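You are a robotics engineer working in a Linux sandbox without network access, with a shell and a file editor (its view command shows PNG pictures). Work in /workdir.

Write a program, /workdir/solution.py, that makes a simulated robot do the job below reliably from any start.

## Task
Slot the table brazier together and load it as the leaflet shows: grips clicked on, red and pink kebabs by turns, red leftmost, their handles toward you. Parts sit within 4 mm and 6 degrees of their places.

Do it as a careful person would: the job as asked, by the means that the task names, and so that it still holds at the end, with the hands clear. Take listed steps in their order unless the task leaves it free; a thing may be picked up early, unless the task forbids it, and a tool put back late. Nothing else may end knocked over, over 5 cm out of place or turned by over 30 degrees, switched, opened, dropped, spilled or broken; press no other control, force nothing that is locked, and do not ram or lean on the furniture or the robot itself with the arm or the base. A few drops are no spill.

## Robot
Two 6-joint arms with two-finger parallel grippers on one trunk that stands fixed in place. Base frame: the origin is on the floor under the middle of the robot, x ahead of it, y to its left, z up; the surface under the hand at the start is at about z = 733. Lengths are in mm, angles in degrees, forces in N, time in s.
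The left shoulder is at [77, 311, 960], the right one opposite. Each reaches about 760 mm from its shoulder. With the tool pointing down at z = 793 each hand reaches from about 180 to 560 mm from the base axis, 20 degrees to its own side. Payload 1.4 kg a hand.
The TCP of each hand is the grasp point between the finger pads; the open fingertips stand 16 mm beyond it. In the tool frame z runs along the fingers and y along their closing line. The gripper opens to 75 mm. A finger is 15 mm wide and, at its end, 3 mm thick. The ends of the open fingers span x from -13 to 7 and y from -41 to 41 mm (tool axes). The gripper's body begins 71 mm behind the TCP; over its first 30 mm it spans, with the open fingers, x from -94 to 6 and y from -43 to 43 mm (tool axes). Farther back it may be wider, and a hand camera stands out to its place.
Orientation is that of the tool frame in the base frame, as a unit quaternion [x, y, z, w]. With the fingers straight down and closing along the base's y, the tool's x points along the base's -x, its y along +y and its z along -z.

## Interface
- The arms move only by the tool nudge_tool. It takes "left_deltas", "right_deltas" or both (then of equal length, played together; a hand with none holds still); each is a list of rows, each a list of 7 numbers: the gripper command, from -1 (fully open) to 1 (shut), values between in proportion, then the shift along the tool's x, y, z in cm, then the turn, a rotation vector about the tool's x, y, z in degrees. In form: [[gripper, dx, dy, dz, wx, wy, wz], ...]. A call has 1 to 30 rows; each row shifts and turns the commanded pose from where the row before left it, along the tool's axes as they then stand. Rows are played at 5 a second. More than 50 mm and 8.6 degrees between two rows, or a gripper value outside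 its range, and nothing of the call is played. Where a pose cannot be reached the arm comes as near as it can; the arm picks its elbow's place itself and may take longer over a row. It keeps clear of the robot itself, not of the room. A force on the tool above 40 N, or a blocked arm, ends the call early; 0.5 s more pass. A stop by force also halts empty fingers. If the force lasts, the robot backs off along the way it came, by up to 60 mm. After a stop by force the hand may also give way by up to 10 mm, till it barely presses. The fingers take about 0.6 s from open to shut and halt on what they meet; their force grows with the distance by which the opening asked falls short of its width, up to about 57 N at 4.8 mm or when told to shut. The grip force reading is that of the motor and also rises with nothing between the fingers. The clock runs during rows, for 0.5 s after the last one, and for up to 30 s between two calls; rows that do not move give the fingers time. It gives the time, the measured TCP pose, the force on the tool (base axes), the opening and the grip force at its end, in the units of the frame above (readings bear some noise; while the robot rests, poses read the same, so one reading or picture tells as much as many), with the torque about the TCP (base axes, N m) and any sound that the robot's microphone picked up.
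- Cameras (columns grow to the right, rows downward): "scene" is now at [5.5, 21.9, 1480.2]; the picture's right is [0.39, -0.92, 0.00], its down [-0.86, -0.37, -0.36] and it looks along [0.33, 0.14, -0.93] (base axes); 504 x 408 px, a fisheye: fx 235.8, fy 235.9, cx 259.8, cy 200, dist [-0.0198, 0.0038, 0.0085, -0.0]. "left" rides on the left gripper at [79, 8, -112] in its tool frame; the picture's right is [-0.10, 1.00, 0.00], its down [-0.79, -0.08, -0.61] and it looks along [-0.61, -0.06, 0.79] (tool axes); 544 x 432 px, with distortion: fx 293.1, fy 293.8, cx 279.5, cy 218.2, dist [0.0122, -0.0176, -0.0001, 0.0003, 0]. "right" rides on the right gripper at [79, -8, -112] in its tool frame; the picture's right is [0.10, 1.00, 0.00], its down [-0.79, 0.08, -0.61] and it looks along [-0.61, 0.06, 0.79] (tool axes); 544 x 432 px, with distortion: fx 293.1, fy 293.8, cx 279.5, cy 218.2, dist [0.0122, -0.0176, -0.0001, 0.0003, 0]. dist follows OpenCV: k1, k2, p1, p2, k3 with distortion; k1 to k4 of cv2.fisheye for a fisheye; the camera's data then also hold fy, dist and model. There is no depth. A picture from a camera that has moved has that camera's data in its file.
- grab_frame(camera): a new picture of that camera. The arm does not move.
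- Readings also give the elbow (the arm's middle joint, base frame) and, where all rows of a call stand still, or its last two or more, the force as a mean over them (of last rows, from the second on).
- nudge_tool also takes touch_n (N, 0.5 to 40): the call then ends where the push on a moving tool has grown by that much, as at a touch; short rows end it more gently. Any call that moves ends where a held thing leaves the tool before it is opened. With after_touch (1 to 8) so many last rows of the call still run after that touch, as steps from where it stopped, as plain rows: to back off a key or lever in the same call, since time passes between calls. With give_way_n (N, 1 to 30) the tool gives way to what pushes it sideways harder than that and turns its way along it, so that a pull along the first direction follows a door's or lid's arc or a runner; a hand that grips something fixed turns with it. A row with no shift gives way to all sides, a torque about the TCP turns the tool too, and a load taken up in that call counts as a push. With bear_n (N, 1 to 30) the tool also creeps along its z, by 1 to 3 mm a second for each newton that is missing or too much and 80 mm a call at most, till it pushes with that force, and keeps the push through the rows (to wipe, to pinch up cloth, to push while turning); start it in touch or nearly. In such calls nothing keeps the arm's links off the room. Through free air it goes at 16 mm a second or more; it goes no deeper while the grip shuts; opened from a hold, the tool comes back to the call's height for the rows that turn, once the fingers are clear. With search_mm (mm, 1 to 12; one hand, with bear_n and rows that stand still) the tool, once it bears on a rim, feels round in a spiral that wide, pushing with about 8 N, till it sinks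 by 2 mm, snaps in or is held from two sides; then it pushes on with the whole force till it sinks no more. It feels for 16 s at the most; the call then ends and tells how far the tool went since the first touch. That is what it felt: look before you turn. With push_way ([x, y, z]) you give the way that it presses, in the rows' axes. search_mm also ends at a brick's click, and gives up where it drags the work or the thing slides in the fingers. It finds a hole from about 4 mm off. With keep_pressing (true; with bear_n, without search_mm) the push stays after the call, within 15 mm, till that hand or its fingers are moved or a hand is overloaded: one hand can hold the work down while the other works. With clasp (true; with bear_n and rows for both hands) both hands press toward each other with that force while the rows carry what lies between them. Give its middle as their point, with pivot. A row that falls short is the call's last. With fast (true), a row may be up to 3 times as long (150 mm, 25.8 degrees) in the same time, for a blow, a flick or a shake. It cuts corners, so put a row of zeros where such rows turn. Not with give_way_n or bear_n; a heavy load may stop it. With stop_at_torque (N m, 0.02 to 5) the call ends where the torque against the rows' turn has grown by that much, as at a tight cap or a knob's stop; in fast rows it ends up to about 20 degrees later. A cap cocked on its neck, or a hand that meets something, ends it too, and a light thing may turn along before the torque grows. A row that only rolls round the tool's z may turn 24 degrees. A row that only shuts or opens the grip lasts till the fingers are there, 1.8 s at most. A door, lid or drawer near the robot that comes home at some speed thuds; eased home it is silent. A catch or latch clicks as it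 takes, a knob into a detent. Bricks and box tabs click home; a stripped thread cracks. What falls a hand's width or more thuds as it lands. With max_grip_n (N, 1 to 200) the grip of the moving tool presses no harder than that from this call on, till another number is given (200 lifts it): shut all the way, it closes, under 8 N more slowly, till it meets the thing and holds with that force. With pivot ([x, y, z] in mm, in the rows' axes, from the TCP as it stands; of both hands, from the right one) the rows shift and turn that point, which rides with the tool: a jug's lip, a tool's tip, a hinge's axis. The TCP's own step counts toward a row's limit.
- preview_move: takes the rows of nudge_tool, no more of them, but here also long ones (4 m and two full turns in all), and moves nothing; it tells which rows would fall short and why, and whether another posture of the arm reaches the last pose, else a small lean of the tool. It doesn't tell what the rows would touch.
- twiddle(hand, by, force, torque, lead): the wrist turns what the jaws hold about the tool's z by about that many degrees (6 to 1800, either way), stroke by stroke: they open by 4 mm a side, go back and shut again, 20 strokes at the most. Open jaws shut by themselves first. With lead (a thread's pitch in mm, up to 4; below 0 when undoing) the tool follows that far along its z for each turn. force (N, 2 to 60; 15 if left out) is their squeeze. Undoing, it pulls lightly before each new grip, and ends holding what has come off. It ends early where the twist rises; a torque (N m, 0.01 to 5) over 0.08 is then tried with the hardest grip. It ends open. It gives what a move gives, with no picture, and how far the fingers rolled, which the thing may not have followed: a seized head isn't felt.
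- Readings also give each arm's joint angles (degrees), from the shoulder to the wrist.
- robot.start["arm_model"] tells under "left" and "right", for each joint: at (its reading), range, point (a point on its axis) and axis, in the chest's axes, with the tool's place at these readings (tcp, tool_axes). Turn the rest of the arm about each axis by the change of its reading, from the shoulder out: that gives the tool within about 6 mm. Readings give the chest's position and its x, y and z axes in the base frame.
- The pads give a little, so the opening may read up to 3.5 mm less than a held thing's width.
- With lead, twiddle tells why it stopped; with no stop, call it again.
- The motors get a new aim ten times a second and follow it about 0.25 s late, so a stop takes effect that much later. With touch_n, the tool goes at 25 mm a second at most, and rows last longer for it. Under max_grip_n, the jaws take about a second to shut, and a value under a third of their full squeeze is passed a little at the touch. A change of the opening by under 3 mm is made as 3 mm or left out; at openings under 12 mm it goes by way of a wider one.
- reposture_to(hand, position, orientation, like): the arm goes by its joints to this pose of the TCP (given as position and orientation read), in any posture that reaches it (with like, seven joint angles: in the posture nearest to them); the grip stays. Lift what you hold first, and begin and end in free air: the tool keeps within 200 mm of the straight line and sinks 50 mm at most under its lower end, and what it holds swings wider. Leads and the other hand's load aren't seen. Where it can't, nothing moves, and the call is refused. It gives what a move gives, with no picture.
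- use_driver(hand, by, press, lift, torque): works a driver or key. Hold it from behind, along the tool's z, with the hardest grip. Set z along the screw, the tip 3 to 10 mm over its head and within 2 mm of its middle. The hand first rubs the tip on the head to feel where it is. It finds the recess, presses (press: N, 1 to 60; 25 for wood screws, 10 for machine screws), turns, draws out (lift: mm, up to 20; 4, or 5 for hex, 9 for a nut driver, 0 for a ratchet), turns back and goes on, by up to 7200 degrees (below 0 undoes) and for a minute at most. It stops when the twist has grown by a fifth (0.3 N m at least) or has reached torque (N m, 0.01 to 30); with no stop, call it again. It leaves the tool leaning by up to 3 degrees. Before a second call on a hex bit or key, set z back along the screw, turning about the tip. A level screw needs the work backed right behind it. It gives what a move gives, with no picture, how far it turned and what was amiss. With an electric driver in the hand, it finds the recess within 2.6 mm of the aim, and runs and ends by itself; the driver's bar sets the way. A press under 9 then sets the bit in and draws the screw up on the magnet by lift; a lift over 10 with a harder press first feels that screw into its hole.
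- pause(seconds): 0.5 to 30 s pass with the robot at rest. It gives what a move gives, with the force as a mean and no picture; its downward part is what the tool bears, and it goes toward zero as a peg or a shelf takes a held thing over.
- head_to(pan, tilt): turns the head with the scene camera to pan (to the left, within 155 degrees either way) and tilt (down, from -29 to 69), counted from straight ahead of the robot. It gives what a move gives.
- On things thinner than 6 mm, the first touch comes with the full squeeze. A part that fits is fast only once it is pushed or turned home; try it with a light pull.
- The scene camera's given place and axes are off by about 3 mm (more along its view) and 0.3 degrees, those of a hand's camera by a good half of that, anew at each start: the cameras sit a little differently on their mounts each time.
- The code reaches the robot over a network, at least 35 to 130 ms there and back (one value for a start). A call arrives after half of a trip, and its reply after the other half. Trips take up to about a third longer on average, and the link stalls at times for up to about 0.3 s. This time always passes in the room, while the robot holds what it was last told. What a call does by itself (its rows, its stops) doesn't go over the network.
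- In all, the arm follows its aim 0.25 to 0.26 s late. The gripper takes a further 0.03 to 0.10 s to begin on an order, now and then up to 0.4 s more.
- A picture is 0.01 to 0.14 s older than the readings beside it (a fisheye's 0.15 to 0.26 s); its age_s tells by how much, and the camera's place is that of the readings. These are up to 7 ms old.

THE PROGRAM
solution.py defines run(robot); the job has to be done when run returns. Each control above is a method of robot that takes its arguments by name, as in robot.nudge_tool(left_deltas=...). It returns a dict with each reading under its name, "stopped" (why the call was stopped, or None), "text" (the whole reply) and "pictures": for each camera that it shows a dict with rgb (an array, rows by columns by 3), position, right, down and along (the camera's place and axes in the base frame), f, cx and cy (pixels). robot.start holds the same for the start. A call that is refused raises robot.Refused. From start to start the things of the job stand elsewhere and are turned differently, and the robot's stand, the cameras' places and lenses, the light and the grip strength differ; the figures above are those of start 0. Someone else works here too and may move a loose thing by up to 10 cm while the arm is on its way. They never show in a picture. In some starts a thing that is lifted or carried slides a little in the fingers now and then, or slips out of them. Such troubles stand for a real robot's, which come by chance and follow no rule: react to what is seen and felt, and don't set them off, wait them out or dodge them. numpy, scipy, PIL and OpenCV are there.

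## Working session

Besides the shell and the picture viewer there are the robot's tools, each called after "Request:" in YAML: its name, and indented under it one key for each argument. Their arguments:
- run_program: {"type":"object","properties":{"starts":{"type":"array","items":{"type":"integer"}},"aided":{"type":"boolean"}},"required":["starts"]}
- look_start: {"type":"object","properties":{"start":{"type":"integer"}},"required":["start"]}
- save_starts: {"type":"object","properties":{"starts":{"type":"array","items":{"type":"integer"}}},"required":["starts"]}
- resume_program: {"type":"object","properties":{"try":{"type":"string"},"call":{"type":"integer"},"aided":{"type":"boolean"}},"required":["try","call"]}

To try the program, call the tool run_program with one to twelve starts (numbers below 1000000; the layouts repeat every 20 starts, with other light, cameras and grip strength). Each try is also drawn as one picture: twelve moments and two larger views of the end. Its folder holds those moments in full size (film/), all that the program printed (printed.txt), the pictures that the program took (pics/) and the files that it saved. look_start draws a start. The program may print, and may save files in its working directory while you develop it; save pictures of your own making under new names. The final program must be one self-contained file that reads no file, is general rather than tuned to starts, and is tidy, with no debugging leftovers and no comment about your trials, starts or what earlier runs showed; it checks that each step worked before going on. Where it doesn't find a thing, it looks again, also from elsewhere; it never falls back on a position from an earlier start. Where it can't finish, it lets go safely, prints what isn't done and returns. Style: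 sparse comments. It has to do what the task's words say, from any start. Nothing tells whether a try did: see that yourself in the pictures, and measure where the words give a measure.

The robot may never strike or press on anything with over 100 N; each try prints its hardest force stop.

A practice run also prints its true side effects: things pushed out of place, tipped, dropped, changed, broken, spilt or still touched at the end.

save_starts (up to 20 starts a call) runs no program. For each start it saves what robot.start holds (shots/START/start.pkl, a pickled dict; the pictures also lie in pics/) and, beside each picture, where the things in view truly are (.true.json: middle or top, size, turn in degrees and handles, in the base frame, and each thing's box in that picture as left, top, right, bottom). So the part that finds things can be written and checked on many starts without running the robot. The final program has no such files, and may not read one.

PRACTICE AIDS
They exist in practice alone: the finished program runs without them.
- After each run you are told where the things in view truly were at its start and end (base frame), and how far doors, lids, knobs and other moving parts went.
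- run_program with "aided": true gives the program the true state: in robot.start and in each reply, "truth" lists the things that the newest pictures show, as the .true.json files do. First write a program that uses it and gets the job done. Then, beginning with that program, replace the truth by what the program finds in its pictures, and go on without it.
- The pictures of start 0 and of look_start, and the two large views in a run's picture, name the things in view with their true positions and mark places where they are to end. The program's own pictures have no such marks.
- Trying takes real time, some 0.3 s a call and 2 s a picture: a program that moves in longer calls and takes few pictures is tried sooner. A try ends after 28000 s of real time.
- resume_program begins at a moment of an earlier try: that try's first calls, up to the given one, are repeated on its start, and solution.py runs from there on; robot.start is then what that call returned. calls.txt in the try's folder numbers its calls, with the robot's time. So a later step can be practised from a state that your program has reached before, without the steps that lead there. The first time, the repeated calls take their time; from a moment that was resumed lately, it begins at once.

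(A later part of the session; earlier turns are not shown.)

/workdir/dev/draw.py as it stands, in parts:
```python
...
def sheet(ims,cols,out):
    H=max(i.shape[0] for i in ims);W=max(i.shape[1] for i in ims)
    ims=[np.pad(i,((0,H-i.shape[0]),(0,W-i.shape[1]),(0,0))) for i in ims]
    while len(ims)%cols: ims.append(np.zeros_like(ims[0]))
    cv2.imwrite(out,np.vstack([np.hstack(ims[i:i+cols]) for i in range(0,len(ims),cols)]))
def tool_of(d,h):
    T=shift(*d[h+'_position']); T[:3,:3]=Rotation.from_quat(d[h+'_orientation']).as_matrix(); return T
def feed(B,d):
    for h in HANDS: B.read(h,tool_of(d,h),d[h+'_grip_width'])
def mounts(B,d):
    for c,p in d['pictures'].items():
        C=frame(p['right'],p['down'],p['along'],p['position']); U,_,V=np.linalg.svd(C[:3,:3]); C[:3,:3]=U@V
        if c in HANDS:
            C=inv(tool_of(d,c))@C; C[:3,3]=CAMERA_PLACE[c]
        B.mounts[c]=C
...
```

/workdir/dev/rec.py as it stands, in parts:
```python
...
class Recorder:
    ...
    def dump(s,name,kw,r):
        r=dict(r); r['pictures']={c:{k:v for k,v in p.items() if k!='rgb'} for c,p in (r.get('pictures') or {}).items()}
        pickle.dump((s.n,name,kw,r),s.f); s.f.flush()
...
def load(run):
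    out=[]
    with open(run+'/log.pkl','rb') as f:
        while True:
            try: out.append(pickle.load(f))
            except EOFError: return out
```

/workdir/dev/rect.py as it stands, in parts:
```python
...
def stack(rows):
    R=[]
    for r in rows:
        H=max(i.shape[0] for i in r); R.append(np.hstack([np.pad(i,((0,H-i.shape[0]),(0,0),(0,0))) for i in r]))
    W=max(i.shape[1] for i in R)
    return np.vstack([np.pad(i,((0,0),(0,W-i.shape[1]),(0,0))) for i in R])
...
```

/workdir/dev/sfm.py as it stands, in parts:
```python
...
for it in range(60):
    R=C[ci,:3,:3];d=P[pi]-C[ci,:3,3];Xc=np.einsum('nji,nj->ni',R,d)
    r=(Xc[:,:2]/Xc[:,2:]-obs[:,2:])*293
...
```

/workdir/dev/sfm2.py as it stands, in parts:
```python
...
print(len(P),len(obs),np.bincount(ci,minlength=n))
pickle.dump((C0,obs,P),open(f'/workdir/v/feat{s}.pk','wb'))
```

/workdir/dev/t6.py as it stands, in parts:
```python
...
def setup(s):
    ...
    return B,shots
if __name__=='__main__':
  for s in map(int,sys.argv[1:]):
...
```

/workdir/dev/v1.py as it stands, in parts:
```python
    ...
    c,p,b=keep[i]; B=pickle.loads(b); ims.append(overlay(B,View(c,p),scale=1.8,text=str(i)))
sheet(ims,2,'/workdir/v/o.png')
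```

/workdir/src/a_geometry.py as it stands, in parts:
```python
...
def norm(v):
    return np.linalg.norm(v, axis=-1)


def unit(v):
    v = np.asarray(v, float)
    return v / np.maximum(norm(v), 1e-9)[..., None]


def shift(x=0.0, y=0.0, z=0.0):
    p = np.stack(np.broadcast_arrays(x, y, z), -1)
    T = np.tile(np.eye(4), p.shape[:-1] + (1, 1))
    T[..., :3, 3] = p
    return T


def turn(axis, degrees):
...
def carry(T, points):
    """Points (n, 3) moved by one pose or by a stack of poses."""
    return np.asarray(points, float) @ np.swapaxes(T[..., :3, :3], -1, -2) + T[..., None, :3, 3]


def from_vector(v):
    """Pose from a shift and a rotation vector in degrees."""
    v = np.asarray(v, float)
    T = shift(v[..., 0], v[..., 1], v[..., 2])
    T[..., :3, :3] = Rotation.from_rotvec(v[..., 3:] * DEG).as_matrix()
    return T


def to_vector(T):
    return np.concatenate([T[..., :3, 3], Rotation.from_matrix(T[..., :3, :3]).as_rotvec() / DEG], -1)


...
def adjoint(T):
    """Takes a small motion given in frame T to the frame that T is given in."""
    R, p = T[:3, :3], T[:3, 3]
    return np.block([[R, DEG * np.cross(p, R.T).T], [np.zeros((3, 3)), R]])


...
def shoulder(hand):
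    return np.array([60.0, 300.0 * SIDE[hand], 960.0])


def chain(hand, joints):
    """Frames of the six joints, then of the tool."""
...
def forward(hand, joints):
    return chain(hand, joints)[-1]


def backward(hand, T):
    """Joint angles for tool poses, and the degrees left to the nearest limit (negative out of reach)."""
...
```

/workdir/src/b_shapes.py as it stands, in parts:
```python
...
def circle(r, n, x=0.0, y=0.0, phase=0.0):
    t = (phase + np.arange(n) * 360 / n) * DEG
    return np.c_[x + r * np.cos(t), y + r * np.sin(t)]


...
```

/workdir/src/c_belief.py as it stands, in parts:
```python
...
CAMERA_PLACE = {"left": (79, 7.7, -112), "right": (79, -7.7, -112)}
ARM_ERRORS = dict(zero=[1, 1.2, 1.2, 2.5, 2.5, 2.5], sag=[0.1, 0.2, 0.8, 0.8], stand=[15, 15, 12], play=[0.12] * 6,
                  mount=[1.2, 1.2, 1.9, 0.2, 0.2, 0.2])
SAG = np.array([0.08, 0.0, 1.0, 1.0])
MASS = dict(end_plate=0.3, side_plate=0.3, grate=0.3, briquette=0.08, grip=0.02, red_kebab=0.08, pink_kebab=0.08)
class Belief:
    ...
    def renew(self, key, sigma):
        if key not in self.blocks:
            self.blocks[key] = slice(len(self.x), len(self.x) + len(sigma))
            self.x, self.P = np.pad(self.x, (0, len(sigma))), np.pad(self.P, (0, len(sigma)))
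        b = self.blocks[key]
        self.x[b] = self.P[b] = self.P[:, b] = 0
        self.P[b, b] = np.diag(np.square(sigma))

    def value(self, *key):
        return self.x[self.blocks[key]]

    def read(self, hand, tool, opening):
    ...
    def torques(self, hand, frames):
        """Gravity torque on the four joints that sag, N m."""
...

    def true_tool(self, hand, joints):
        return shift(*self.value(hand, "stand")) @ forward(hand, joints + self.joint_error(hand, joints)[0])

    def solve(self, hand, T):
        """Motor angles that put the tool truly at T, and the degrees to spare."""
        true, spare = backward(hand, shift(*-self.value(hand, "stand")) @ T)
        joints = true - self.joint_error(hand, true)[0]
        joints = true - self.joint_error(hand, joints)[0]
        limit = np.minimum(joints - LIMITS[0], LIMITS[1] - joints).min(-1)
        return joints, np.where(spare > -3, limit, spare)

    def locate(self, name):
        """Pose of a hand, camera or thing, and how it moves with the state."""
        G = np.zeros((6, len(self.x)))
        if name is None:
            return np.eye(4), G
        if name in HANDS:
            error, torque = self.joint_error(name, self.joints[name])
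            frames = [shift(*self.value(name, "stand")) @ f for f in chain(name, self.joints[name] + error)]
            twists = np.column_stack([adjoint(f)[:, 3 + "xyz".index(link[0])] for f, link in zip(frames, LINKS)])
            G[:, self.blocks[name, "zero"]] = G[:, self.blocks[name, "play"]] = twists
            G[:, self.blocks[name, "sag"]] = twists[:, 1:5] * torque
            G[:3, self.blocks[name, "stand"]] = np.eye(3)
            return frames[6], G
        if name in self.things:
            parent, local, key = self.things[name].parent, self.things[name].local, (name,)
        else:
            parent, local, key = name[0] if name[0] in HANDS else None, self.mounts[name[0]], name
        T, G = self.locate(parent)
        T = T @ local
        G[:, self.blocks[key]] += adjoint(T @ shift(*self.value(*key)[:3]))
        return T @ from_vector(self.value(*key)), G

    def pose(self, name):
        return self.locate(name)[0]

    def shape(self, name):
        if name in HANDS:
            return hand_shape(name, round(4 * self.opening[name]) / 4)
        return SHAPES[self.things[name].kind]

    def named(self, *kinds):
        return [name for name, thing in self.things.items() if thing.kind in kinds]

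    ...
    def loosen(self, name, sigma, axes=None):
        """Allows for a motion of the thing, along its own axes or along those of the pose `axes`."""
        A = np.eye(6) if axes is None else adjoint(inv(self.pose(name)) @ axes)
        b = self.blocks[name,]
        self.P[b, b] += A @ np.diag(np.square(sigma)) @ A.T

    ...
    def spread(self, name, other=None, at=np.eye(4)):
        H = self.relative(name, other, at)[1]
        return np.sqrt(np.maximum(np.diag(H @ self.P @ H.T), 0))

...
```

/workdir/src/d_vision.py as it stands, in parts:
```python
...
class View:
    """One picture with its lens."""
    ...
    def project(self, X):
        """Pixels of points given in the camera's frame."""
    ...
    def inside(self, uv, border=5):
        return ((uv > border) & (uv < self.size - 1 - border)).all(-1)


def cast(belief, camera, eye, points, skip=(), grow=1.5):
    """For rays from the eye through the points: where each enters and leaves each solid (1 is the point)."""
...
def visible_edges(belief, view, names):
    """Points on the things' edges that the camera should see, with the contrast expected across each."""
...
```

```bash
cd /workdir/dev && cat > sfm3.py <<'E'
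from t6 import *
import scipy.sparse as sp, scipy.sparse.linalg as sl
from scipy.optimize import least_squares
def skew(v):
    S=np.zeros(v.shape[:-1]+(3,3));S[...,0,1]=-v[...,2];S[...,0,2]=v[...,1];S[...,1,2]=-v[...,0]
    return S-np.swapaxes(S,-1,-2)
s=int(sys.argv[1]); B,shots=setup(s); shots=shots[1:]
C0,obs,P=pickle.load(open(f'/workdir/v/feat{s}.pk','rb')); ci=obs[:,0].astype(int);pi=obs[:,1].astype(int)
C=C0.copy(); n=len(C); hand=np.array([x[0]=='right' for x in shots]).astype(int); fs=np.zeros(2); FREE=len(sys.argv)>2
for it in range(45):
    R=C[ci,:3,:3];d=P[pi]-C[ci,:3,3];Xc=np.einsum('nji,nj->ni',R,d)
    r=(Xc[:,:2]/Xc[:,2:]*(1+fs[hand[ci]])[:,None]-obs[:,2:])*293
    Jp=np.zeros((len(r),2,3));Jp[:,0,0]=Jp[:,1,1]=293/Xc[:,2];Jp[:,:,2]=-293*Xc[:,:2]/Xc[:,2:]**2
    Jw=Jp@np.swapaxes(R,1,2)
    sg=max(0.3,10*0.85**it);e=norm(r);w=1/(1+(e/sg)**2)/sg
    J=np.concatenate([-Jw,Jw@skew(d),Jw[:,:,:2],293*obs[:,2:,None]],2)*w[:,None,None]
    N=6*n+2*len(P)
    cols=np.c_[ci[:,None]*6+np.arange(6),6*n+pi[:,None]*2+np.arange(2),N+hand[ci]]
    Js=sp.csr_matrix((J.ravel(),(np.repeat(np.arange(2*len(r)),9),np.repeat(cols,2,0).ravel())),shape=(2*len(r),N+2))
    wt=np.where(hand==0,1,.2)[:,None]
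    pw=np.r_[(wt*np.array([1/10]*3+[1/0.06]*3)).ravel(),np.full(2*len(P),0.01),[50 if FREE else 1e5]*2]**2
    pr=np.r_[np.c_[C[:,:3,3]-C0[:,:3,3],Rotation.from_matrix(C[:,:3,:3]@C0[:,:3,:3].transpose(0,2,1)).as_rotvec()].ravel(),np.zeros(2*len(P)),fs]
    A=(Js.T@Js+sp.diags(pw)).tocsr(); g=-Js.T@(r*w[:,None]).ravel()-pw*pr
    ia=np.r_[np.arange(6*n),N,N+1]; ib=np.arange(6*n,N)
    Abb=A[ib][:,ib]; a=Abb.diagonal()[::2];c=Abb.diagonal()[1::2];b=Abb.diagonal(1)[::2];det=a*c-b*b
    off=np.zeros(len(ib)-1); off[::2]=-b/det
    Bi=sp.diags([off,np.c_[c/det,a/det].ravel(),off],[-1,0,1]); Aab=A[ia][:,ib]
    Sc=(A[ia][:,ia]-Aab@Bi@Aab.T).toarray(); da=np.linalg.solve(Sc,g[ia]-Aab@(Bi@g[ib])); db=Bi@(g[ib]-Aab.T@da)
    dc=da[:-2].reshape(n,6); C[:,:3,3]+=dc[:,:3]; C[:,:3,:3]=Rotation.from_rotvec(dc[:,3:]).as_matrix()@C[:,:3,:3]; fs+=da[-2:]
    P[:,:2]+=db.reshape(-1,2)
print('median',np.median(e),(e<1).mean(),'fs',fs*100)
cov=np.linalg.inv(Sc); inl=np.bincount(ci,e<.7,n)
pickle.dump((C,inl),open(f'/workdir/v/ref{s}.pk','wb'))
for h in HANDS:
    I=[i for i in range(n) if shots[i][0]==h and inl[i]>100]
    Q=np.array([backward(h,tool_of(shots[i][2],h))[0] for i in I]); tq=B.torques(h,chain(h,Q))
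    prev=np.array([backward(h,tool_of(shots[i-1][2],h))[0] for i in I]); way=np.sign(Q-prev)
    for model in range(3):
        def res(x):
            q=Q+x[:6]; q[:,1:5]+=tq*x[6:10]
            if model>0: q+=way*x[23:29]
            if model>1: q+=(Q-Q.mean(0))*x[29:35]/100
            T=shift(*x[10:13])@forward(h,q)@B.mounts[h]@from_vector(x[13:19])
            Cs=C[I].copy(); Cs[:,:3,3]=(Cs[:,:3,3]-(450,0,TABLE))*(1+x[19]/100)+(450,0,TABLE)
            return np.r_[(to_vector(inv(T)@Cs)/[.5,.5,.5,.1,.1,.1]).ravel(),x[13:19]/[1.2,1.2,1.9,.2,.2,.2],x[:6]/5,x[19:]/2,x[10:13]/20]
        o=least_squares(res,np.zeros(35),loss='soft_l1',f_scale=2); x=o.x; rr=res(x)[:6*len(I)].reshape(-1,6)*[.5,.5,.5,.1,.1,.1]
        print(h,len(I),'zero',x[:6],'sag',x[6:10],'stand',x[10:13].round(1),'mount',x[13:19].round(1),'sc',x[19].round(2),'\n     rms',rr.std(0),'play',x[23:29] if model else '','gain',x[29:35] if model>1 else '')
E
for s in 2 9 18; do python3 sfm3.py $s f | head -1; python3 sfm3.py $s; done
```

```text
median 0.1494631733220543 0.945129570272179 fs [0.28 0.15]
median 0.14951568799671594 0.9453468789047645 fs [0. 0.]
left 19 zero [-0.74 -0.77  1.08  0.07  3.34  1.07] sag [ 0.06 -0.25  0.66 -1.07] stand [ 2.1 -5.1 -1.7] mount [ 0.5  1.1 -2.3  0.2  0.1  0.1] sc 0.16 
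     rms [0.48 1.37 0.99 0.34 0.22 0.23] play  gain 
left 19 zero [-0.74 -0.97  1.14  0.24  3.28  1.09] sag [ 0.09 -0.29  0.61 -0.34] stand [ 2.  -5.1 -2.3] mount [ 0.4  1.2 -2.3  0.2  0.1  0.1] sc 0.14 
     rms [0.5  1.37 0.97 0.32 0.21 0.23] play [-0.02 -0.05  0.01 -0.02  0.12 -0.01] gain 
left 19 zero [-0.73 -0.82  1.05  0.11  3.61  1.09] sag [ 0.09 -0.27  0.83 -6.87] stand [ 1.6 -4.6 -0.8] mount [ 0.4  1.  -2.1  0.1  0.1  0.1] sc 0.38 
     rms [0.45 1.31 1.08 0.35 0.21 0.19] play [-0.04 -0.04  0.03  0.    0.07 -0.  ] gain [ 0.24  0.12  0.34  0.62 -4.69  0.12]
right 20 zero [ 0.24 -0.33  0.53 -0.3  -0.82  0.66] sag [ 0.02 -0.17  0.9   0.71] stand [ 0.3 -1.6 -1.6] mount [-1.6  0.5  0.9 -0.1 -0.3 -0.1] sc 0.3 
     rms [0.51 0.82 0.98 0.42 0.26 0.28] play  gain 
right 20 zero [ 0.26 -0.24  0.56 -0.42 -0.8   0.67] sag [ 0.01 -0.14  0.84 -0.11] stand [ 0.7 -1.4 -1.5] mount [-1.6  0.7  0.8 -0.1 -0.3 -0.1] sc 0.18 
     rms [0.56 0.8  0.9  0.42 0.25 0.26] play [-0.04  0.01 -0.07 -0.06 -0.12  0.02] gain 
right 20 zero [ 0.22  0.6   0.93 -1.01 -0.72  0.64] sag [-0.14 -0.05  0.52  2.8 ] stand [ 2.9  0.9 -1.6] mount [-1.4  1.5  0.9 -0.  -0.3 -0.1] sc -0.54 
     rms [0.57 0.76 0.88 0.4  0.21 0.3 ] play [-0.04 -0.   -0.07 -0.04 -0.12  0.05] gain [-0.29  0.86 -1.14 -1.03  2.48 -0.22]
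median 0.1692471878311005 0.9052639563106796 fs [0.27 0.05]
median 0.16719547023260667 0.9051881067961165 fs [0. 0.]
left 18 zero [ 0.67 -1.25  1.36  2.18 -1.83 -6.41] sag [ 0.12 -0.27  1.05  0.05] stand [11.1  7.6 -3.1] mount [ 0.   1.4 -1.5 -0.2  0.1  0. ] sc 0.23 
     rms [0.53 1.27 1.16 0.3  0.21 0.23] play  gain 
left 18 zero [ 0.72 -0.9   0.85  2.17 -1.81 -6.38] sag [ 0.08 -0.16  1.17  2.11] stand [10.9  7.  -3.1] mount [ 0.2  1.4 -1.1 -0.2  0.   0. ] sc 0.14 
     rms [0.6  1.22 0.99 0.27 0.19 0.21] play [-0.02  0.06 -0.05  0.03  0.26 -0.07] gain 
left 18 zero [ 0.7  -1.59  0.97  2.19 -1.78 -6.4 ] sag [ 0.17 -0.25  1.49  6.51] stand [10.6  8.1 -1.9] mount [ 0.2  0.9 -1.3 -0.   0.1  0. ] sc 0.55 
     rms [0.54 1.19 0.98 0.26 0.2  0.19] play [-0.05  0.07 -0.03  0.03  0.24 -0.03] gain [ 0.44 -0.4   0.71  0.77  3.63 -0.05]
right 17 zero [ 0.08 -0.52  0.56 -1.81 -0.84  0.54] sag [0.04 0.   0.73 0.07] stand [-3.5  0.9  0.9] mount [ 0.6 -0.5  0.8 -0.1 -0.  -0.1] sc 0.29 
     rms [0.64 0.91 0.5  0.3  0.12 0.18] play  gain 
right 17 zero [ 0.07 -0.53  0.52 -1.8  -0.89  0.53] sag [ 0.04  0.01  0.74 -0.36] stand [-3.6  1.   0.9] mount [ 0.5 -0.5  0.8 -0.1 -0.  -0.1] sc 0.29 
     rms [0.67 0.9  0.51 0.28 0.14 0.18] play [-0.   -0.01  0.02  0.02 -0.08 -0.  ] gain 
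right 17 zero [ 0.11 -1.12  1.11 -1.59 -1.01  0.56] sag [ 0.1  -0.13  0.66 -2.4 ] stand [-3.1  1.2 -0.3] mount [ 0.6 -0.5  0.6 -0.2 -0.  -0.1] sc 0.19 
     rms [0.65 0.88 0.51 0.27 0.13 0.18] play [-0.03 -0.02  0.01  0.03 -0.09  0.04] gain [ 0.07 -0.74 -0.32 -0.67 -1.58 -0.27]
median 0.19104390624103543 0.8742070454852207 fs [0.32 0.4 ]
median 0.18942728836179692 0.8751518423538939 fs [0. 0.]
left 13 zero [-0.04 -1.4   0.89 -2.01  1.29  4.83] sag [ 0.15 -0.23  0.75 -0.49] stand [-7.2 -6.  -0.4] mount [ 2.3  1.3 -3.6  0.   0.1 -0. ] sc -0.37 
     rms [0.73 1.34 0.9  0.2  0.16 0.14] play  gain 
left 13 zero [-0.08 -1.51  0.91 -1.66  1.33  4.79] sag [ 0.17 -0.29  0.64 -0.98] stand [-7.1 -6.  -2.1] mount [ 2.2  1.6 -4.  -0.1  0.  -0.1] sc -0.5 
     rms [0.7  1.18 0.84 0.19 0.15 0.14] play [-0.09  0.02  0.09 -0.   -0.14 -0.07] gain 
left 13 zero [ 0.1   2.23  0.86 -2.48  1.3   4.94] sag [-0.28  0.03 -0.27 -0.09] stand [-5.8 -9.3 -0.8] mount [ 2.1  2.2 -3.4 -0.1 -0.  -0.1] sc -1.31 
     rms [0.5  1.18 0.52 0.17 0.13 0.14] play [-0.08  0.03  0.09  0.   -0.14 -0.12] gain [-0.34  2.24 -2.52 -2.2   0.66  0.15]
right 14 zero [ 0.44 -1.02  1.39 -1.93 -1.52  0.28] sag [ 0.07 -0.32  0.92  0.04] stand [-5.7 -0.5 -1. ] mount [ 0.5  0.4 -0.9 -0.2  0.2  0.1] sc 0.1 
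     rms [0.59 0.48 0.48 0.16 0.14 0.11] play  gain 
right 14 zero [ 0.42 -0.96  0.81 -1.87 -1.53  0.3 ] sag [ 0.07 -0.22  0.86 -0.46] stand [-5.9 -0.4 -1.5] mount [ 0.7  0.4 -0.9 -0.2  0.2  0.1] sc 0.03 
     rms [0.45 0.45 0.46 0.15 0.13 0.11] play [-0.05  0.03  0.08  0.01 -0.09 -0.02] gain 
right 14 zero [ 0.41 -0.62  0.32 -1.78 -1.55  0.28] sag [ 0.03 -0.13  0.73 -1.15] stand [-6.1 -0.2 -2. ] mount [ 0.6  0.6 -0.6 -0.2  0.2  0.1] sc -0.16 
     rms [0.46 0.48 0.47 0.14 0.11 0.11] play [-0.03  0.02  0.07  0.02 -0.09 -0.04] gain [-0.35  0.44  0.07 -0.18 -0.6   0.09]
```

```bash
cd /workdir/dev && cat > sfm4.py <<'E'
from t6 import *
from scipy.optimize import least_squares
def tq6(h,Q):
    fr=chain(h,Q); o=[f[...,:3,3] for f in fr]
    ms=[(1,1.0,(o[1]+o[2])/2),(2,1.2,(o[2]+o[3])/2),(3,.6,o[4]),(5,.7,carry(fr[6],[(-38,0,-95)])[...,0,:])]
    return np.stack([(sum(np.cross(p-o[k],-UP)*m*.00981 for l,m,p in ms if l>=k)*fr[k][...,:3,'xyz'.index(LINKS[k][0])]).sum(-1) for k in range(6)],-1)
D=[]
for s in (2,9,18):
  B,shots=setup(s); shots=shots[1:]; C,inl=pickle.load(open(f'/workdir/v/ref{s}.pk','rb'))
  for h in HANDS:
    I=[i for i in range(len(C)) if shots[i][0]==h and inl[i]>100]
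    Q=np.array([backward(h,tool_of(shots[i][2],h))[0] for i in I]); tq=tq6(h,Q)
    cm=np.array([backward(h,shots[i][4][h])[0] for i in I])
    prev=np.array([backward(h,tool_of(shots[i-1][2],h))[0] for i in I]); way=np.sign(Q-prev)
    D.append((s,h,Q,tq,way,C[I],B.mounts[h],cm))
if __name__=='__main__':
  for s,h,Q,tq,way,C,M,cm in D:
    W=np.array([.5,.5,.5,.1,.1,.1])
    for model in (0,1,2,3):
        def res(x):
            q=Q+x[:6]+tq*x[6:12]
            if model in(1,3): q+=np.tanh(tq/.03)*x[22:28]
            if model in(2,3): q+=way*x[28:34]
            T=shift(*x[12:15])@forward(h,q)@M@from_vector(x[15:21])
            Cs=C.copy(); Cs[:,:3,3]=(Cs[:,:3,3]-(450,0,TABLE))*(1+x[21]/100)+(450,0,TABLE)
            return np.r_[(to_vector(inv(T)@Cs)/W).ravel(),x[15:21]/[1.2,1.2,1.9,.2,.2,.2],x[:6]/5,x[21:]/1,x[12:15]/20,x[6:12]/2]
        o=least_squares(res,np.zeros(34),loss='soft_l1',f_scale=2); x=o.x; rr=res(x)[:6*len(Q)].reshape(-1,6)*W
        if model in(1,3): print(s,h,'zero',x[:6],'sag',x[7:11],'lash',x[24:28],'rms',rr.std(0),x[28:] if model==3 else '')
E
python3 sfm4.py
```

```text
2 left zero [-0.72 -0.59  1.04 -0.17  3.35  1.1 ] sag [ 0.05 -0.22  0.26 -0.59] lash [ 0.04  0.17 -0.09 -0.39] rms [0.55 1.36 0.92 0.33 0.23 0.19] 
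2 left zero [-0.72 -0.74  1.03 -0.06  3.3   1.11] sag [ 0.07 -0.23  0.23  0.06] lash [ 0.04  0.15 -0.09 -0.45] rms [0.55 1.37 0.89 0.32 0.21 0.2 ] [-0.04 -0.06 -0.01 -0.03  0.1   0.01]
2 right zero [ 0.25 -0.35  0.42 -0.25 -0.79  0.66] sag [ 0.03 -0.15  0.66 -0.64] lash [0.02 0.09 0.21 0.28] rms [0.6  0.82 1.02 0.39 0.25 0.28] 
2 right zero [ 0.26 -0.27  0.47 -0.35 -0.8   0.67] sag [ 0.01 -0.13  0.69 -0.79] lash [0.02 0.07 0.13 0.28] rms [0.61 0.8  0.94 0.4  0.24 0.27] [-0.03  0.01 -0.05 -0.04 -0.1   0.03]
9 left zero [ 0.67 -1.13  1.48  2.08 -1.81 -6.42] sag [ 0.12 -0.29  0.71  0.22] lash [ 0.06  0.13 -0.01  0.3 ] rms [0.5  1.28 1.18 0.29 0.21 0.23] 
9 left zero [ 0.71 -0.91  1.04  2.25 -1.78 -6.37] sag [ 0.09 -0.22  0.88  0.26] lash [0.04 0.08 0.21 0.21] rms [0.59 1.24 1.03 0.25 0.2  0.2 ] [-0.02  0.07 -0.04 -0.01  0.27 -0.06]
9 right zero [ 0.1  -0.48  0.39 -1.74 -0.82  0.54] sag [ 0.04  0.03  0.43 -1.66] lash [0.02 0.12 0.27 0.26] rms [0.65 0.89 0.52 0.26 0.15 0.15] 
9 right zero [ 0.11 -0.45  0.38 -1.82 -0.85  0.54] sag [ 0.03  0.05  0.4  -1.93] lash [0.02 0.12 0.26 0.26] rms [0.66 0.86 0.53 0.25 0.16 0.14] [ 0.   -0.03 -0.01  0.01 -0.07 -0.01]
18 left zero [-0.01 -0.91  0.98 -2.11  1.24  4.83] sag [ 0.12 -0.25  0.2  -2.26] lash [0.04 0.2  0.26 0.45] rms [0.8  1.33 0.9  0.16 0.1  0.11] 
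18 left zero [-0.05 -1.25  0.88 -1.82  1.28  4.79] sag [ 0.15 -0.27  0.14 -2.25] lash [0.04 0.2  0.26 0.29] rms [0.76 1.21 0.85 0.17 0.09 0.11] [-0.06  0.    0.06 -0.02 -0.04 -0.03]
18 right zero [ 0.46 -1.05  1.32 -1.82 -1.53  0.28] sag [ 0.08 -0.32  0.79 -0.76] lash [0.05 0.05 0.13 0.17] rms [0.56 0.46 0.46 0.15 0.14 0.11] 
18 right zero [ 0.45 -0.95  0.85 -1.88 -1.53  0.31] sag [ 0.07 -0.23  0.85 -1.42] lash [0.03 0.01 0.15 0.06] rms [0.43 0.44 0.44 0.14 0.14 0.11] [-0.05  0.02  0.07  0.   -0.11 -0.02]
```

```bash
cd /workdir/dev && cat > sfm5.py <<'E'
from sfm4 import *
W=np.array([.5,.5,.5,.1,.1,.1])
def chain2(h,q,tw):
    T=shift(*shoulder(h))
    for k,(axis,link) in enumerate(LINKS):
        T=(T if link is None else T@link)@from_vector(tw[k])@turn(axis,q[...,k])
    return T@FLANGE
for s,h,Q,tq,way,C,M,cm in D:
  out=[]
  for model in ('base','geo','sin','sin2','lead'):
    def res(x):
        q=Q+x[:6]+tq*x[6:12]+np.tanh(tq/.03)*x[22:28]+way*x[28:34]
        y=x[34:]; tw=np.zeros((6,6))
        if model=='geo': tw=y.reshape(6,6)
        if model=='sin': q+=np.sin(Q*DEG)*y[:6]+np.cos(Q*DEG)*y[6:12]
        if model=='sin2': q+=np.sin(2*Q*DEG)*y[:6]+np.cos(2*Q*DEG)*y[6:12]
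        if model=='lead': q+=(cm-Q)*y[:6]
        T=shift(*x[12:15])@chain2(h,q,tw)@M@from_vector(x[15:21])
        Cs=C.copy(); Cs[:,:3,3]=(Cs[:,:3,3]-(450,0,TABLE))*(1+x[21]/100)+(450,0,TABLE)
        return np.r_[(to_vector(inv(T)@Cs)/W).ravel(),x[15:21]/[1.2,1.2,1.9,.2,.2,.2],x[:6]/5,x[21:34]/.3,x[12:15]/20,x[6:12]/2,y/1]
    o=least_squares(res,np.zeros(70 if model=='geo' else 46),loss='soft_l1',f_scale=2); x=o.x; rr=res(x)[:6*len(Q)].reshape(-1,6)*W
    out.append(f'{model} {o.cost:.0f}')
    if model=='base' and (s,h) in ((2,'left'),(2,'right')):
        Cs=C.copy(); Cs[:,:3,3]=(Cs[:,:3,3]-(450,0,TABLE))*(1+x[21]/100)+(450,0,TABLE)
        qt=backward(h,shift(*-x[12:15])@Cs@inv(M@from_vector(x[15:21])))[0]-Q-x[:6]-tq*x[6:12]
        for a in zip(Q.round(0),qt,way,tq,rr): print(a[0],a[1],''.join('+' if w>0 else '-' for w in a[2]),a[3][3:])
  print(s,h,out)
E
python3 sfm5.py
```

```text
[-27.  16.  14.  40. -14.  60.] [-0.04 -0.    0.06  0.08  0.18  0.08] -++--+ [ 0.46  0.08 -0.01]
[-10.  43. -20.  69. -37.  73.] [ 0.08 -0.21 -0.05 -0.02 -0.05 -0.16] ++-+-+ [-0.06  0.26  0.01]
[-22.  32. -11.  60. -20.  57.] [-0.01  0.03  0.08 -0.05  0.09 -0.04] --+-+- [0.2  0.14 0.  ]
[-13.  38. -15.  66. -32.  94.] [-0.12  0.01 -0.23  0.14 -0.05 -0.07] ++-+-+ [ 0.03  0.22 -0.  ]
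[-26.  10.  24.  32. -15.  75.] [ 0.02  0.1   0.03  0.08 -0.04  0.13] --+-+- [ 0.56  0.08 -0.01]
[-37.   8.  41.  21.  19. -45.] [ 0.04  0.21 -0.24  0.33  0.39  0.16] --+-+- [ 0.47 -0.12  0.  ]
[-17.  41. -13.  43.  -3. -13.] [ 0.05 -0.14  0.12  0.01  0.14  0.02] ++-+-+ [0.43 0.03 0.  ]
[-33.  26.  12.  49.  15. -55.] [ 0.01  0.13 -0.08  0.14  0.29 -0.07] --+++- [ 0.05 -0.1  -0.  ]
[-26.  53. -34.  61.  19. -41.] [-0.15 -0.25  0.29 -0.06  0.15  0.17] ++-+++ [ 0.21 -0.13 -0.01]
[  5.  -9.  52.  37.  11. -59.] [-0.31 -0.12  0.01  0.27 -0.23 -0.24] +-+--- [ 0.24 -0.06  0.  ]
[ 19.  19.  24.  55.  -5. -27.] [-0.12 -0.08 -0.03 -0.25 -0.47  0.  ] ++-+-+ [-0.24  0.06  0.  ]
[-40.  33.   4.  60. -13. -87.] [-0.08 -0.02  0.   -0.2   0.78 -0.31] -+-+-- [-0.18  0.15 -0.  ]
[-66.  42. -17.  62.  10. -97.] [-0.33  0.32  0.32  0.01  0.95 -0.17] -+-++- [ 0.08 -0.05  0.  ]
[ 10.  22.   6.  46.  -1. -76.] [ 0.08  0.09 -0.07  0.35 -0.35 -0.05] +-+--+ [0.38 0.05 0.01]
[  4.  60. -49.  65.  -1. -89.] [ 0.11  0.18 -0.59  0.59 -0.22 -0.06] -+-+-- [0.33 0.05 0.01]
[ 27.  17.  28.  21. -30. -72.] [-0.08  0.18 -0.13  0.28 -0.6  -0.27] +-+--+ [0.52 0.26 0.02]
[  2.  50. -28.  43.  -6.  -7.] [ 0.13 -0.11  0.12 -0.03 -0.36 -0.16] -+-+++ [0.57 0.05 0.01]
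[ 30.  22.  19.  48. -30.  -7.] [ 0.02  0.08  0.01 -0.06 -0.66 -0.05] +-++-+ [-0.02  0.25  0.02]
[ -4.   6.  36.  22.  15. -32.] [ 0.08 -0.17  0.34 -0.19 -0.33  0.16] --+-+- [ 0.61 -0.1   0.  ]
2 left ['base 160', 'geo 32', 'sin 156', 'sin2 155', 'lead 125']
[34. 12. 23. 25.  7. 19.] [ 0.18 -0.16  0.24 -0.3  -0.24 -0.1 ] +++-++ [ 0.67 -0.06 -0.01]
[25. 28. -3. 48. 19. 23.] [ 0.1  -0.17  0.3  -0.26 -0.39 -0.01] -+-+++ [ 0.38 -0.17 -0.02]
[ 25.  14.  25.  24.  22. -39.] [ 0.07 -0.04 -0.08  0.15 -0.35 -0.04] --+-+- [ 0.61 -0.15  0.  ]
[ 34.  24.   1.  45.   9. -13.] [ 0.01  0.04 -0.    0.06 -0.21 -0.  ] ++-+-+ [ 0.45 -0.06 -0.  ]
[ 35.  20.   9.  40.   9. -51.] [ 0.08  0.23 -0.27  0.34 -0.46 -0.1 ] +-+-+- [ 0.5  -0.04  0.01]
[ 34.  31.   3.  57.   8. -68.] [ 0.21  0.06 -0.15  0.23 -0.42  0.22] -+-+-- [-0.05 -0.03 -0.  ]
[ 20.  41. -12.  49.  15. -77.] [ 0.06  0.11 -0.29  0.35 -0.39  0.06] -+--+- [ 0.3  -0.08  0.01]
[ 53.  43.  -7.  61. -24. -13.] [-0.1   0.39 -0.24  0.1   0.07  0.32] ++++-+ [-0.22  0.2   0.01]
[ 22.  44. -16.  46.   8. -32.] [ 0.01  0.07 -0.09  0.19 -0.23  0.01] -+--+- [ 0.37 -0.04  0.  ]
[27. 27. 21. 61. -3. 26.] [-0.24 -0.19  0.05 -0.21  0.13  0.12] +-++-+ [-0.48  0.01  0.01]
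[ -6.  -6.  53.  46.  -8. -83.] [-0.15 -0.41  0.21 -0.17  0.77 -0.27] --+--- [-0.07  0.11 -0.  ]
[ -5. -14.  62.  38.  30. -61.] [-0.69  0.29 -0.52  0.79  0.19 -0.98] +-+-++ [ 0.06 -0.21 -0.01]
[ -8.   5.  42.  50.  -7. -62.] [-0.08 -0.22 -0.03 -0.13  0.88 -0.26] -+-+-- [-0.2   0.09 -0.  ]
[ 46.  -6.  56.  38. -14. -31.] [ 0.44  0.17 -0.4   0.58 -0.36  0.54] +-+--+ [0.02 0.14 0.01]
[-42.  -3.  44.  45.  12. -51.] [-0.08  0.5   0.02 -0.25  0.99 -0.11] -+-++- [ 0.06 -0.07 -0.  ]
[-16.  42. -16.  71.   5. -98.] [ 0.01 -0.24  0.49 -0.43  0.54  0.13] -+-+-- [-0.18 -0.   -0.  ]
[ -8.  43. -17.  70.  11. -63.] [-0.13  0.16 -0.37  0.3   0.19  0.04] ++--++ [-0.18 -0.06 -0.01]
[-26.  24.  15.  30.   1.  13.] [-0.06  0.13  0.09 -0.13  1.16  0.18] --+--+ [ 0.47 -0.01 -0.  ]
[ 40.   9.  39.  26.  20. -52.] [-0.    0.12 -0.21  0.4  -0.66 -0.1 ] +-+-+- [ 0.37 -0.13  0.  ]
[ 47.  13.  31.  46.  -7. -18.] [-0.03 -0.07  0.11  0.01 -0.12  0.07] ++-+-+ [-0.04  0.08  0.01]
2 right ['base 213', 'geo 42', 'sin 204', 'sin2 203', 'lead 109']
9 left ['base 161', 'geo 49', 'sin 153', 'sin2 151', 'lead 142']
9 right ['base 106', 'geo 33', 'sin 93', 'sin2 89', 'lead 97']
18 left ['base 83', 'geo 60', 'sin 66', 'sin2 65', 'lead 71']
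18 right ['base 45', 'geo 31', 'sin 37', 'sin2 36', 'lead 38']
```

```bash
cd /workdir/dev && cat > sfm6.py <<'E'
from sfm4 import *
W=np.array([.5,.5,.5,.1,.1,.1])
def chain2(h,q,tw):
    T=shift(*shoulder(h))
    for k,(axis,link) in enumerate(LINKS):
        T=(T if link is None else T@link)@from_vector(tw[k])@turn(axis,q[...,k])
    return T@FLANGE
for s,h,Q,tq,way,C,M,cm in D:
  out=[]
  for model in ('tilt','tilt+way','tilt+lash','tilt+way+lash','tilt+way+lash+geo'):
    def res(x):
        q=Q+x[:6]+tq*x[6:12]+np.tanh(tq/.03)*x[22:28]*('lash' in model)+way*x[28:34]*('way' in model)
        y=x[34:]; tw=np.zeros((6,6))
        if 'geo' in model: tw=y[2:].reshape(6,6)*.3
        tw[0,3:5]=y[:2]
        T=shift(*x[12:15])@chain2(h,q,tw)@M@from_vector(x[15:21])
        Cs=C.copy(); Cs[:,:3,3]=(Cs[:,:3,3]-(450,0,TABLE))*(1+x[21]/100)+(450,0,TABLE)
        return np.r_[(to_vector(inv(T)@Cs)/W).ravel(),x[15:21]/[1.2,1.2,1.9,.2,.2,.2],x[:6]/5,x[21:34]/.3,x[12:15]/20,x[6:12]/2,y/1]
    o=least_squares(res,np.zeros(72 if 'geo' in model else 36),loss='soft_l1',f_scale=2); x=o.x; rr=res(x)[:6*len(Q)].reshape(-1,6)*W
    out.append(f'{model} {o.cost:.0f}')
    if model=='tilt+way+lash': print(s,h,'zero',x[:6],'sag',x[7:11],'tilt',x[34:36],'stand',x[12:15].round(1),'\n    lash',x[24:28],'way',x[28:34],'rms',rr.std(0))
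  print('   ',out)
E
python3 sfm6.py
```

```text
2 left zero [-0.74  0.53 -0.18 -0.03  3.03  1.11] sag [0.05 0.05 0.33 0.48] tilt [-0.15 -1.27] stand [ 2.2 -5.4 -1.4] 
    lash [-0.    0.07  0.04 -0.13] way [-0.07 -0.05  0.   -0.01 -0.07 -0.03] rms [0.4  0.38 0.5  0.06 0.09 0.06]
    ['tilt 47', 'tilt+way 36', 'tilt+lash 44', 'tilt+way+lash 34', 'tilt+way+lash+geo 33']
2 right zero [ 0.3   0.72  0.12 -0.73 -0.52  0.84] sag [0.03 0.   0.46 0.76] tilt [ 0.14 -1.29] stand [ 0.8 -1.7 -1.1] 
    lash [ 0.    0.05  0.1  -0.01] way [-0.05 -0.06 -0.06 -0.06 -0.06 -0.02] rms [0.54 0.49 0.45 0.07 0.1  0.1 ]
    ['tilt 62', 'tilt+way 51', 'tilt+lash 59', 'tilt+way+lash 49', 'tilt+way+lash+geo 44']
9 left zero [ 0.72  0.34  0.14  2.05 -2.25 -6.41] sag [0.05 0.03 0.62 1.22] tilt [ 0.25 -1.15] stand [11.2  7.7 -2.9] 
    lash [0.   0.04 0.01 0.05] way [-0.03 -0.04 -0.06 -0.06 -0.01 -0.07] rms [0.65 0.75 0.5  0.08 0.1  0.08]
    ['tilt 64', 'tilt+way 57', 'tilt+lash 63', 'tilt+way+lash 57', 'tilt+way+lash+geo 53']
9 right zero [ 0.12  0.5   0.59 -2.07 -0.51  0.73] sag [0.05 0.01 0.3  0.65] tilt [ 0.04 -1.22] stand [-4.1  0.3  0.5] 
    lash [0.   0.09 0.07 0.1 ] way [-0.01 -0.07 -0.03 -0.01  0.   -0.03] rms [0.49 0.59 0.39 0.09 0.09 0.09]
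    ['tilt 48', 'tilt+way 44', 'tilt+lash 45', 'tilt+way+lash 42', 'tilt+way+lash+geo 37']
18 left zero [-0.08 -0.23  0.14 -2.04  1.62  4.84] sag [ 0.12 -0.08 -0.01 -1.77] tilt [-0.47 -0.45] stand [-7.6 -6.   1.4] 
    lash [0.   0.18 0.24 0.36] way [-0.1  -0.04  0.04 -0.03 -0.1  -0.03] rms [0.71 1.07 0.68 0.13 0.09 0.1 ]
    ['tilt 92', 'tilt+way 79', 'tilt+lash 76', 'tilt+way+lash 67', 'tilt+way+lash+geo 62']
18 right zero [ 0.47 -0.71  0.56 -1.83 -1.61  0.35] sag [ 0.09 -0.15  0.72  0.32] tilt [ 0.28 -0.5 ] stand [-5.7 -0.6 -1.9] 
    lash [0.   0.03 0.   0.04] way [-0.05  0.01  0.09 -0.02 -0.07 -0.04] rms [0.42 0.44 0.37 0.11 0.13 0.09]
    ['tilt 45', 'tilt+way 37', 'tilt+lash 44', 'tilt+way+lash 37', 'tilt+way+lash+geo 33']
```

```bash
cd /workdir && python3 - <<'E'
import re
p='src/c_belief.py'; s=open(p).read()
s=s.replace('''ARM_ERRORS = dict(zero=[1, 1.2, 1.2, 2.5, 2.5, 2.5], sag=[0.1, 0.2, 0.8, 0.8], stand=[15, 15, 12], play=[0.12] * 6,
                  mount=[1.2, 1.2, 1.9, 0.2, 0.2, 0.2])
SAG = np.array([0.08, 0.0, 1.0, 1.0])''','''ARM_ERRORS = dict(zero=[0.7, 0.7, 0.7, 2.4, 2.4, 3.6], sag=[0.04, 0.08, 0.3, 0.6], stand=[15, 15, 12, 0.5, 1.1, 0.01],
                  play=[0.08, 0.08, 0.08, 0.1, 0.1, 0.1], mount=[1.2, 1.2, 1.9, 0.2, 0.2, 0.2])
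SAG = np.array([0.05, 0.03, 0.55, 0.8])''')
s=s.replace('''    def true_tool(self, hand, joints):
        return shift(*self.value(hand, "stand")) @ forward(''','''    def stand(self, hand):
        return shift(*shoulder(hand)) @ from_vector(self.value(hand, "stand")) @ shift(*-shoulder(hand))

    def true_tool(self, hand, joints):
        return self.stand(hand) @ forward(''')
s=s.replace('backward(hand, shift(*-self.value(hand, "stand")) @ T)','backward(hand, inv(self.stand(hand)) @ T)')
s=s.replace('[shift(*self.value(name, "stand")) @ f for f in chain(name, self.joints[name] + error)]','self.stand(name) @ np.array(chain(name, self.joints[name] + error))')
s=s.replace('G[:3, self.blocks[name, "stand"]] = np.eye(3)','G[:, self.blocks[name, "stand"]] = adjoint(shift(*frames[0][:3, 3]))')
open(p,'w').write(s)
E
cd dev; cat > reg.py <<'E'
"registers the reference poses to the truth; writes v/true{s}.pk"
from t6 import *
for s in (2,9,18):
    B,shots=setup(s); C,inl=pickle.load(open(f'/workdir/v/ref{s}.pk','rb'))
    for it in range(3):
        B,_=setup(s); T0={n:B.pose(n) for n in B.things}
        names=B.named('briquette','grate','side_plate','grip')
        for n in names: B.loosen(n,np.array([1,1,0,0,0,.4])*(3 if it==0 else 1),shift(*T0[n][:3,3]))
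        for i,(c,p,rep,_,_) in enumerate(shots[1:]):
            if inl[i]<100: continue
            feed(B,rep); v=View(c,p); v.key=('scene','mount'); B.mounts['scene']=C[i]; B.renew(v.key,[.2,.2,.2,.05,.05,.05])
            for n in names: fit(B,v,[n],.6)
        use=[n for n in names if 'grip' not in n and B.spread(n)[:2].max()<1.5]
        a=np.array([carry(B.pose(n),[B.shape(n).middle])[0] for n in use]); b=np.array([carry(T0[n],[B.shape(n).middle])[0] for n in use])
        za,zb=a[:,0]+1j*a[:,1],b[:,0]+1j*b[:,1]; k=np.linalg.lstsq(np.c_[za,za*0+1],zb,rcond=None)[0]
        z=(C[:,0,3]+1j*C[:,1,3])*k[0]+k[1]; C[:,0,3],C[:,1,3]=z.real,z.imag; C[:,2,3]=TABLE+(C[:,2,3]-TABLE)*abs(k[0]); C[:,:3,:3]=turn('z',np.angle(k[0])/DEG)[:3,:3]@C[:,:3,:3]
        print(s,abs(k[0]).round(4),(np.angle(k[0])/DEG).round(2),abs(za*k[0]+k[1]-zb))
    pickle.dump((C,inl),open(f'/workdir/v/true{s}.pk','wb'))
E
python3 reg.py
```

```text
2 0.9995 -0.07 [0.12 0.2  0.32 0.29 0.25]
2 0.9999 -0.0 [0.11 0.19 0.32 0.29 0.24]
2 1.0 -0.0 [0.11 0.19 0.32 0.29 0.24]
9 1.0058 -0.14 [2.26 2.2  4.92 1.48 0.58]
9 0.9964 0.16 [0.16 0.15 0.33 0.47 0.35]
9 0.9987 -0.01 [0.14 0.14 0.35 0.55 0.4 ]
18 0.9991 -0.25 [1.76 1.14 0.72 0.52 0.27]
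18 0.997 0.12 [1.42 1.16 0.21 0.46 0.32]
18 0.9999 0.06 [0.17 0.1  0.37 0.37 0.16]
```

```bash
cd /workdir/dev; cat > zoom.py <<'E'
"zoom.py kind x y z radius count : closest reference views round a point of a part"
from t6 import *
def refviews(starts=(2,9,18)):
    for s in starts:
        B,shots=setup(s); C,inl=pickle.load(open(f'/workdir/v/true{s}.pk','rb'))
        for i,(c,p,rep,_,_) in enumerate(shots[1:]):
            if inl[i]<100: continue
            feed(B,rep); v=View(c,p); v.key=('scene','mount'); B.mounts['scene']=C[i]; B.renew(v.key,[.2,.2,.2,.05,.05,.05])
            yield s,i+1,B,v
def crop(B,v,n,X,rad,size=460,dots=True,text=''):
    C=B.pose(v.key); eye=C[:3,3]; z=unit(X-eye); x=unit(np.cross(z,UP)); y=np.cross(z,x); g=np.linspace(-rad,rad,size)
    P=X+g[None,:,None]*x+g[:,None,None]*y; uv=v.project((P-eye)@C[:3,:3]).astype('f4')
    im=cv2.remap(v.rgb[:,:,::-1],uv[...,0],uv[...,1],cv2.INTER_CUBIC); im=(255*(np.clip(im,0,255)/255.)**.65).astype('u1')
    E=visible_edges(B,v,[n]) if dots else None
    if E is not None:
        d=carry(B.pose(n),E.local)-eye; d=d/(d@z)[:,None]*norm(X-eye)
        for a,b,c in zip(d@x,d@y,E.contrast): cv2.circle(im,(int((a/rad+1)/2*(size-1)*16),int((b/rad+1)/2*(size-1)*16)),24,(0,255,0) if norm(c) else (255,255,0),-1,cv2.LINE_AA,4)
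    cv2.putText(im,text,(4,14),0,.45,(0,0,255),1); return im
if __name__=='__main__':
    kinds=sys.argv[1].split(','); pt=np.array(sys.argv[2:5],float); rad=float(sys.argv[5]); cnt=int(sys.argv[6]); out=[]
    for s,i,B,v in refviews():
        for n in B.named(*kinds):
            for m in ([(1,1,1),(-1,1,1),(1,-1,1),(-1,-1,1)] if kinds[0] in('base','tray') else [(1,1,1)]):
                X=carry(B.pose(n),[pt*m])[0]; C=B.pose(v.key)
                if not v.inside(v.project(carry(inv(C),[X])),30)[0]: continue
                en,_,S=cast(B,v.camera,C[:3,3],X+np.array([[0,0,0],[1,0,0],[-1,0,0],[0,1,0],[0,-1,0]])*rad*.4,skip=[n])
                if en.min()<.93: continue
                out.append((norm(X-C[:3,3]),crop(B,v,n,X,rad,text=f'{s}/{i} {norm(X-C[:3,3]):.0f}')))
    out.sort(key=lambda a:a[0]); print(len(out)); sheet([o[1] for o in out[:cnt]],4,'/workdir/v/o.png')
E
python3 zoom.py base 128 86 12 36 12
```

```text
130
```

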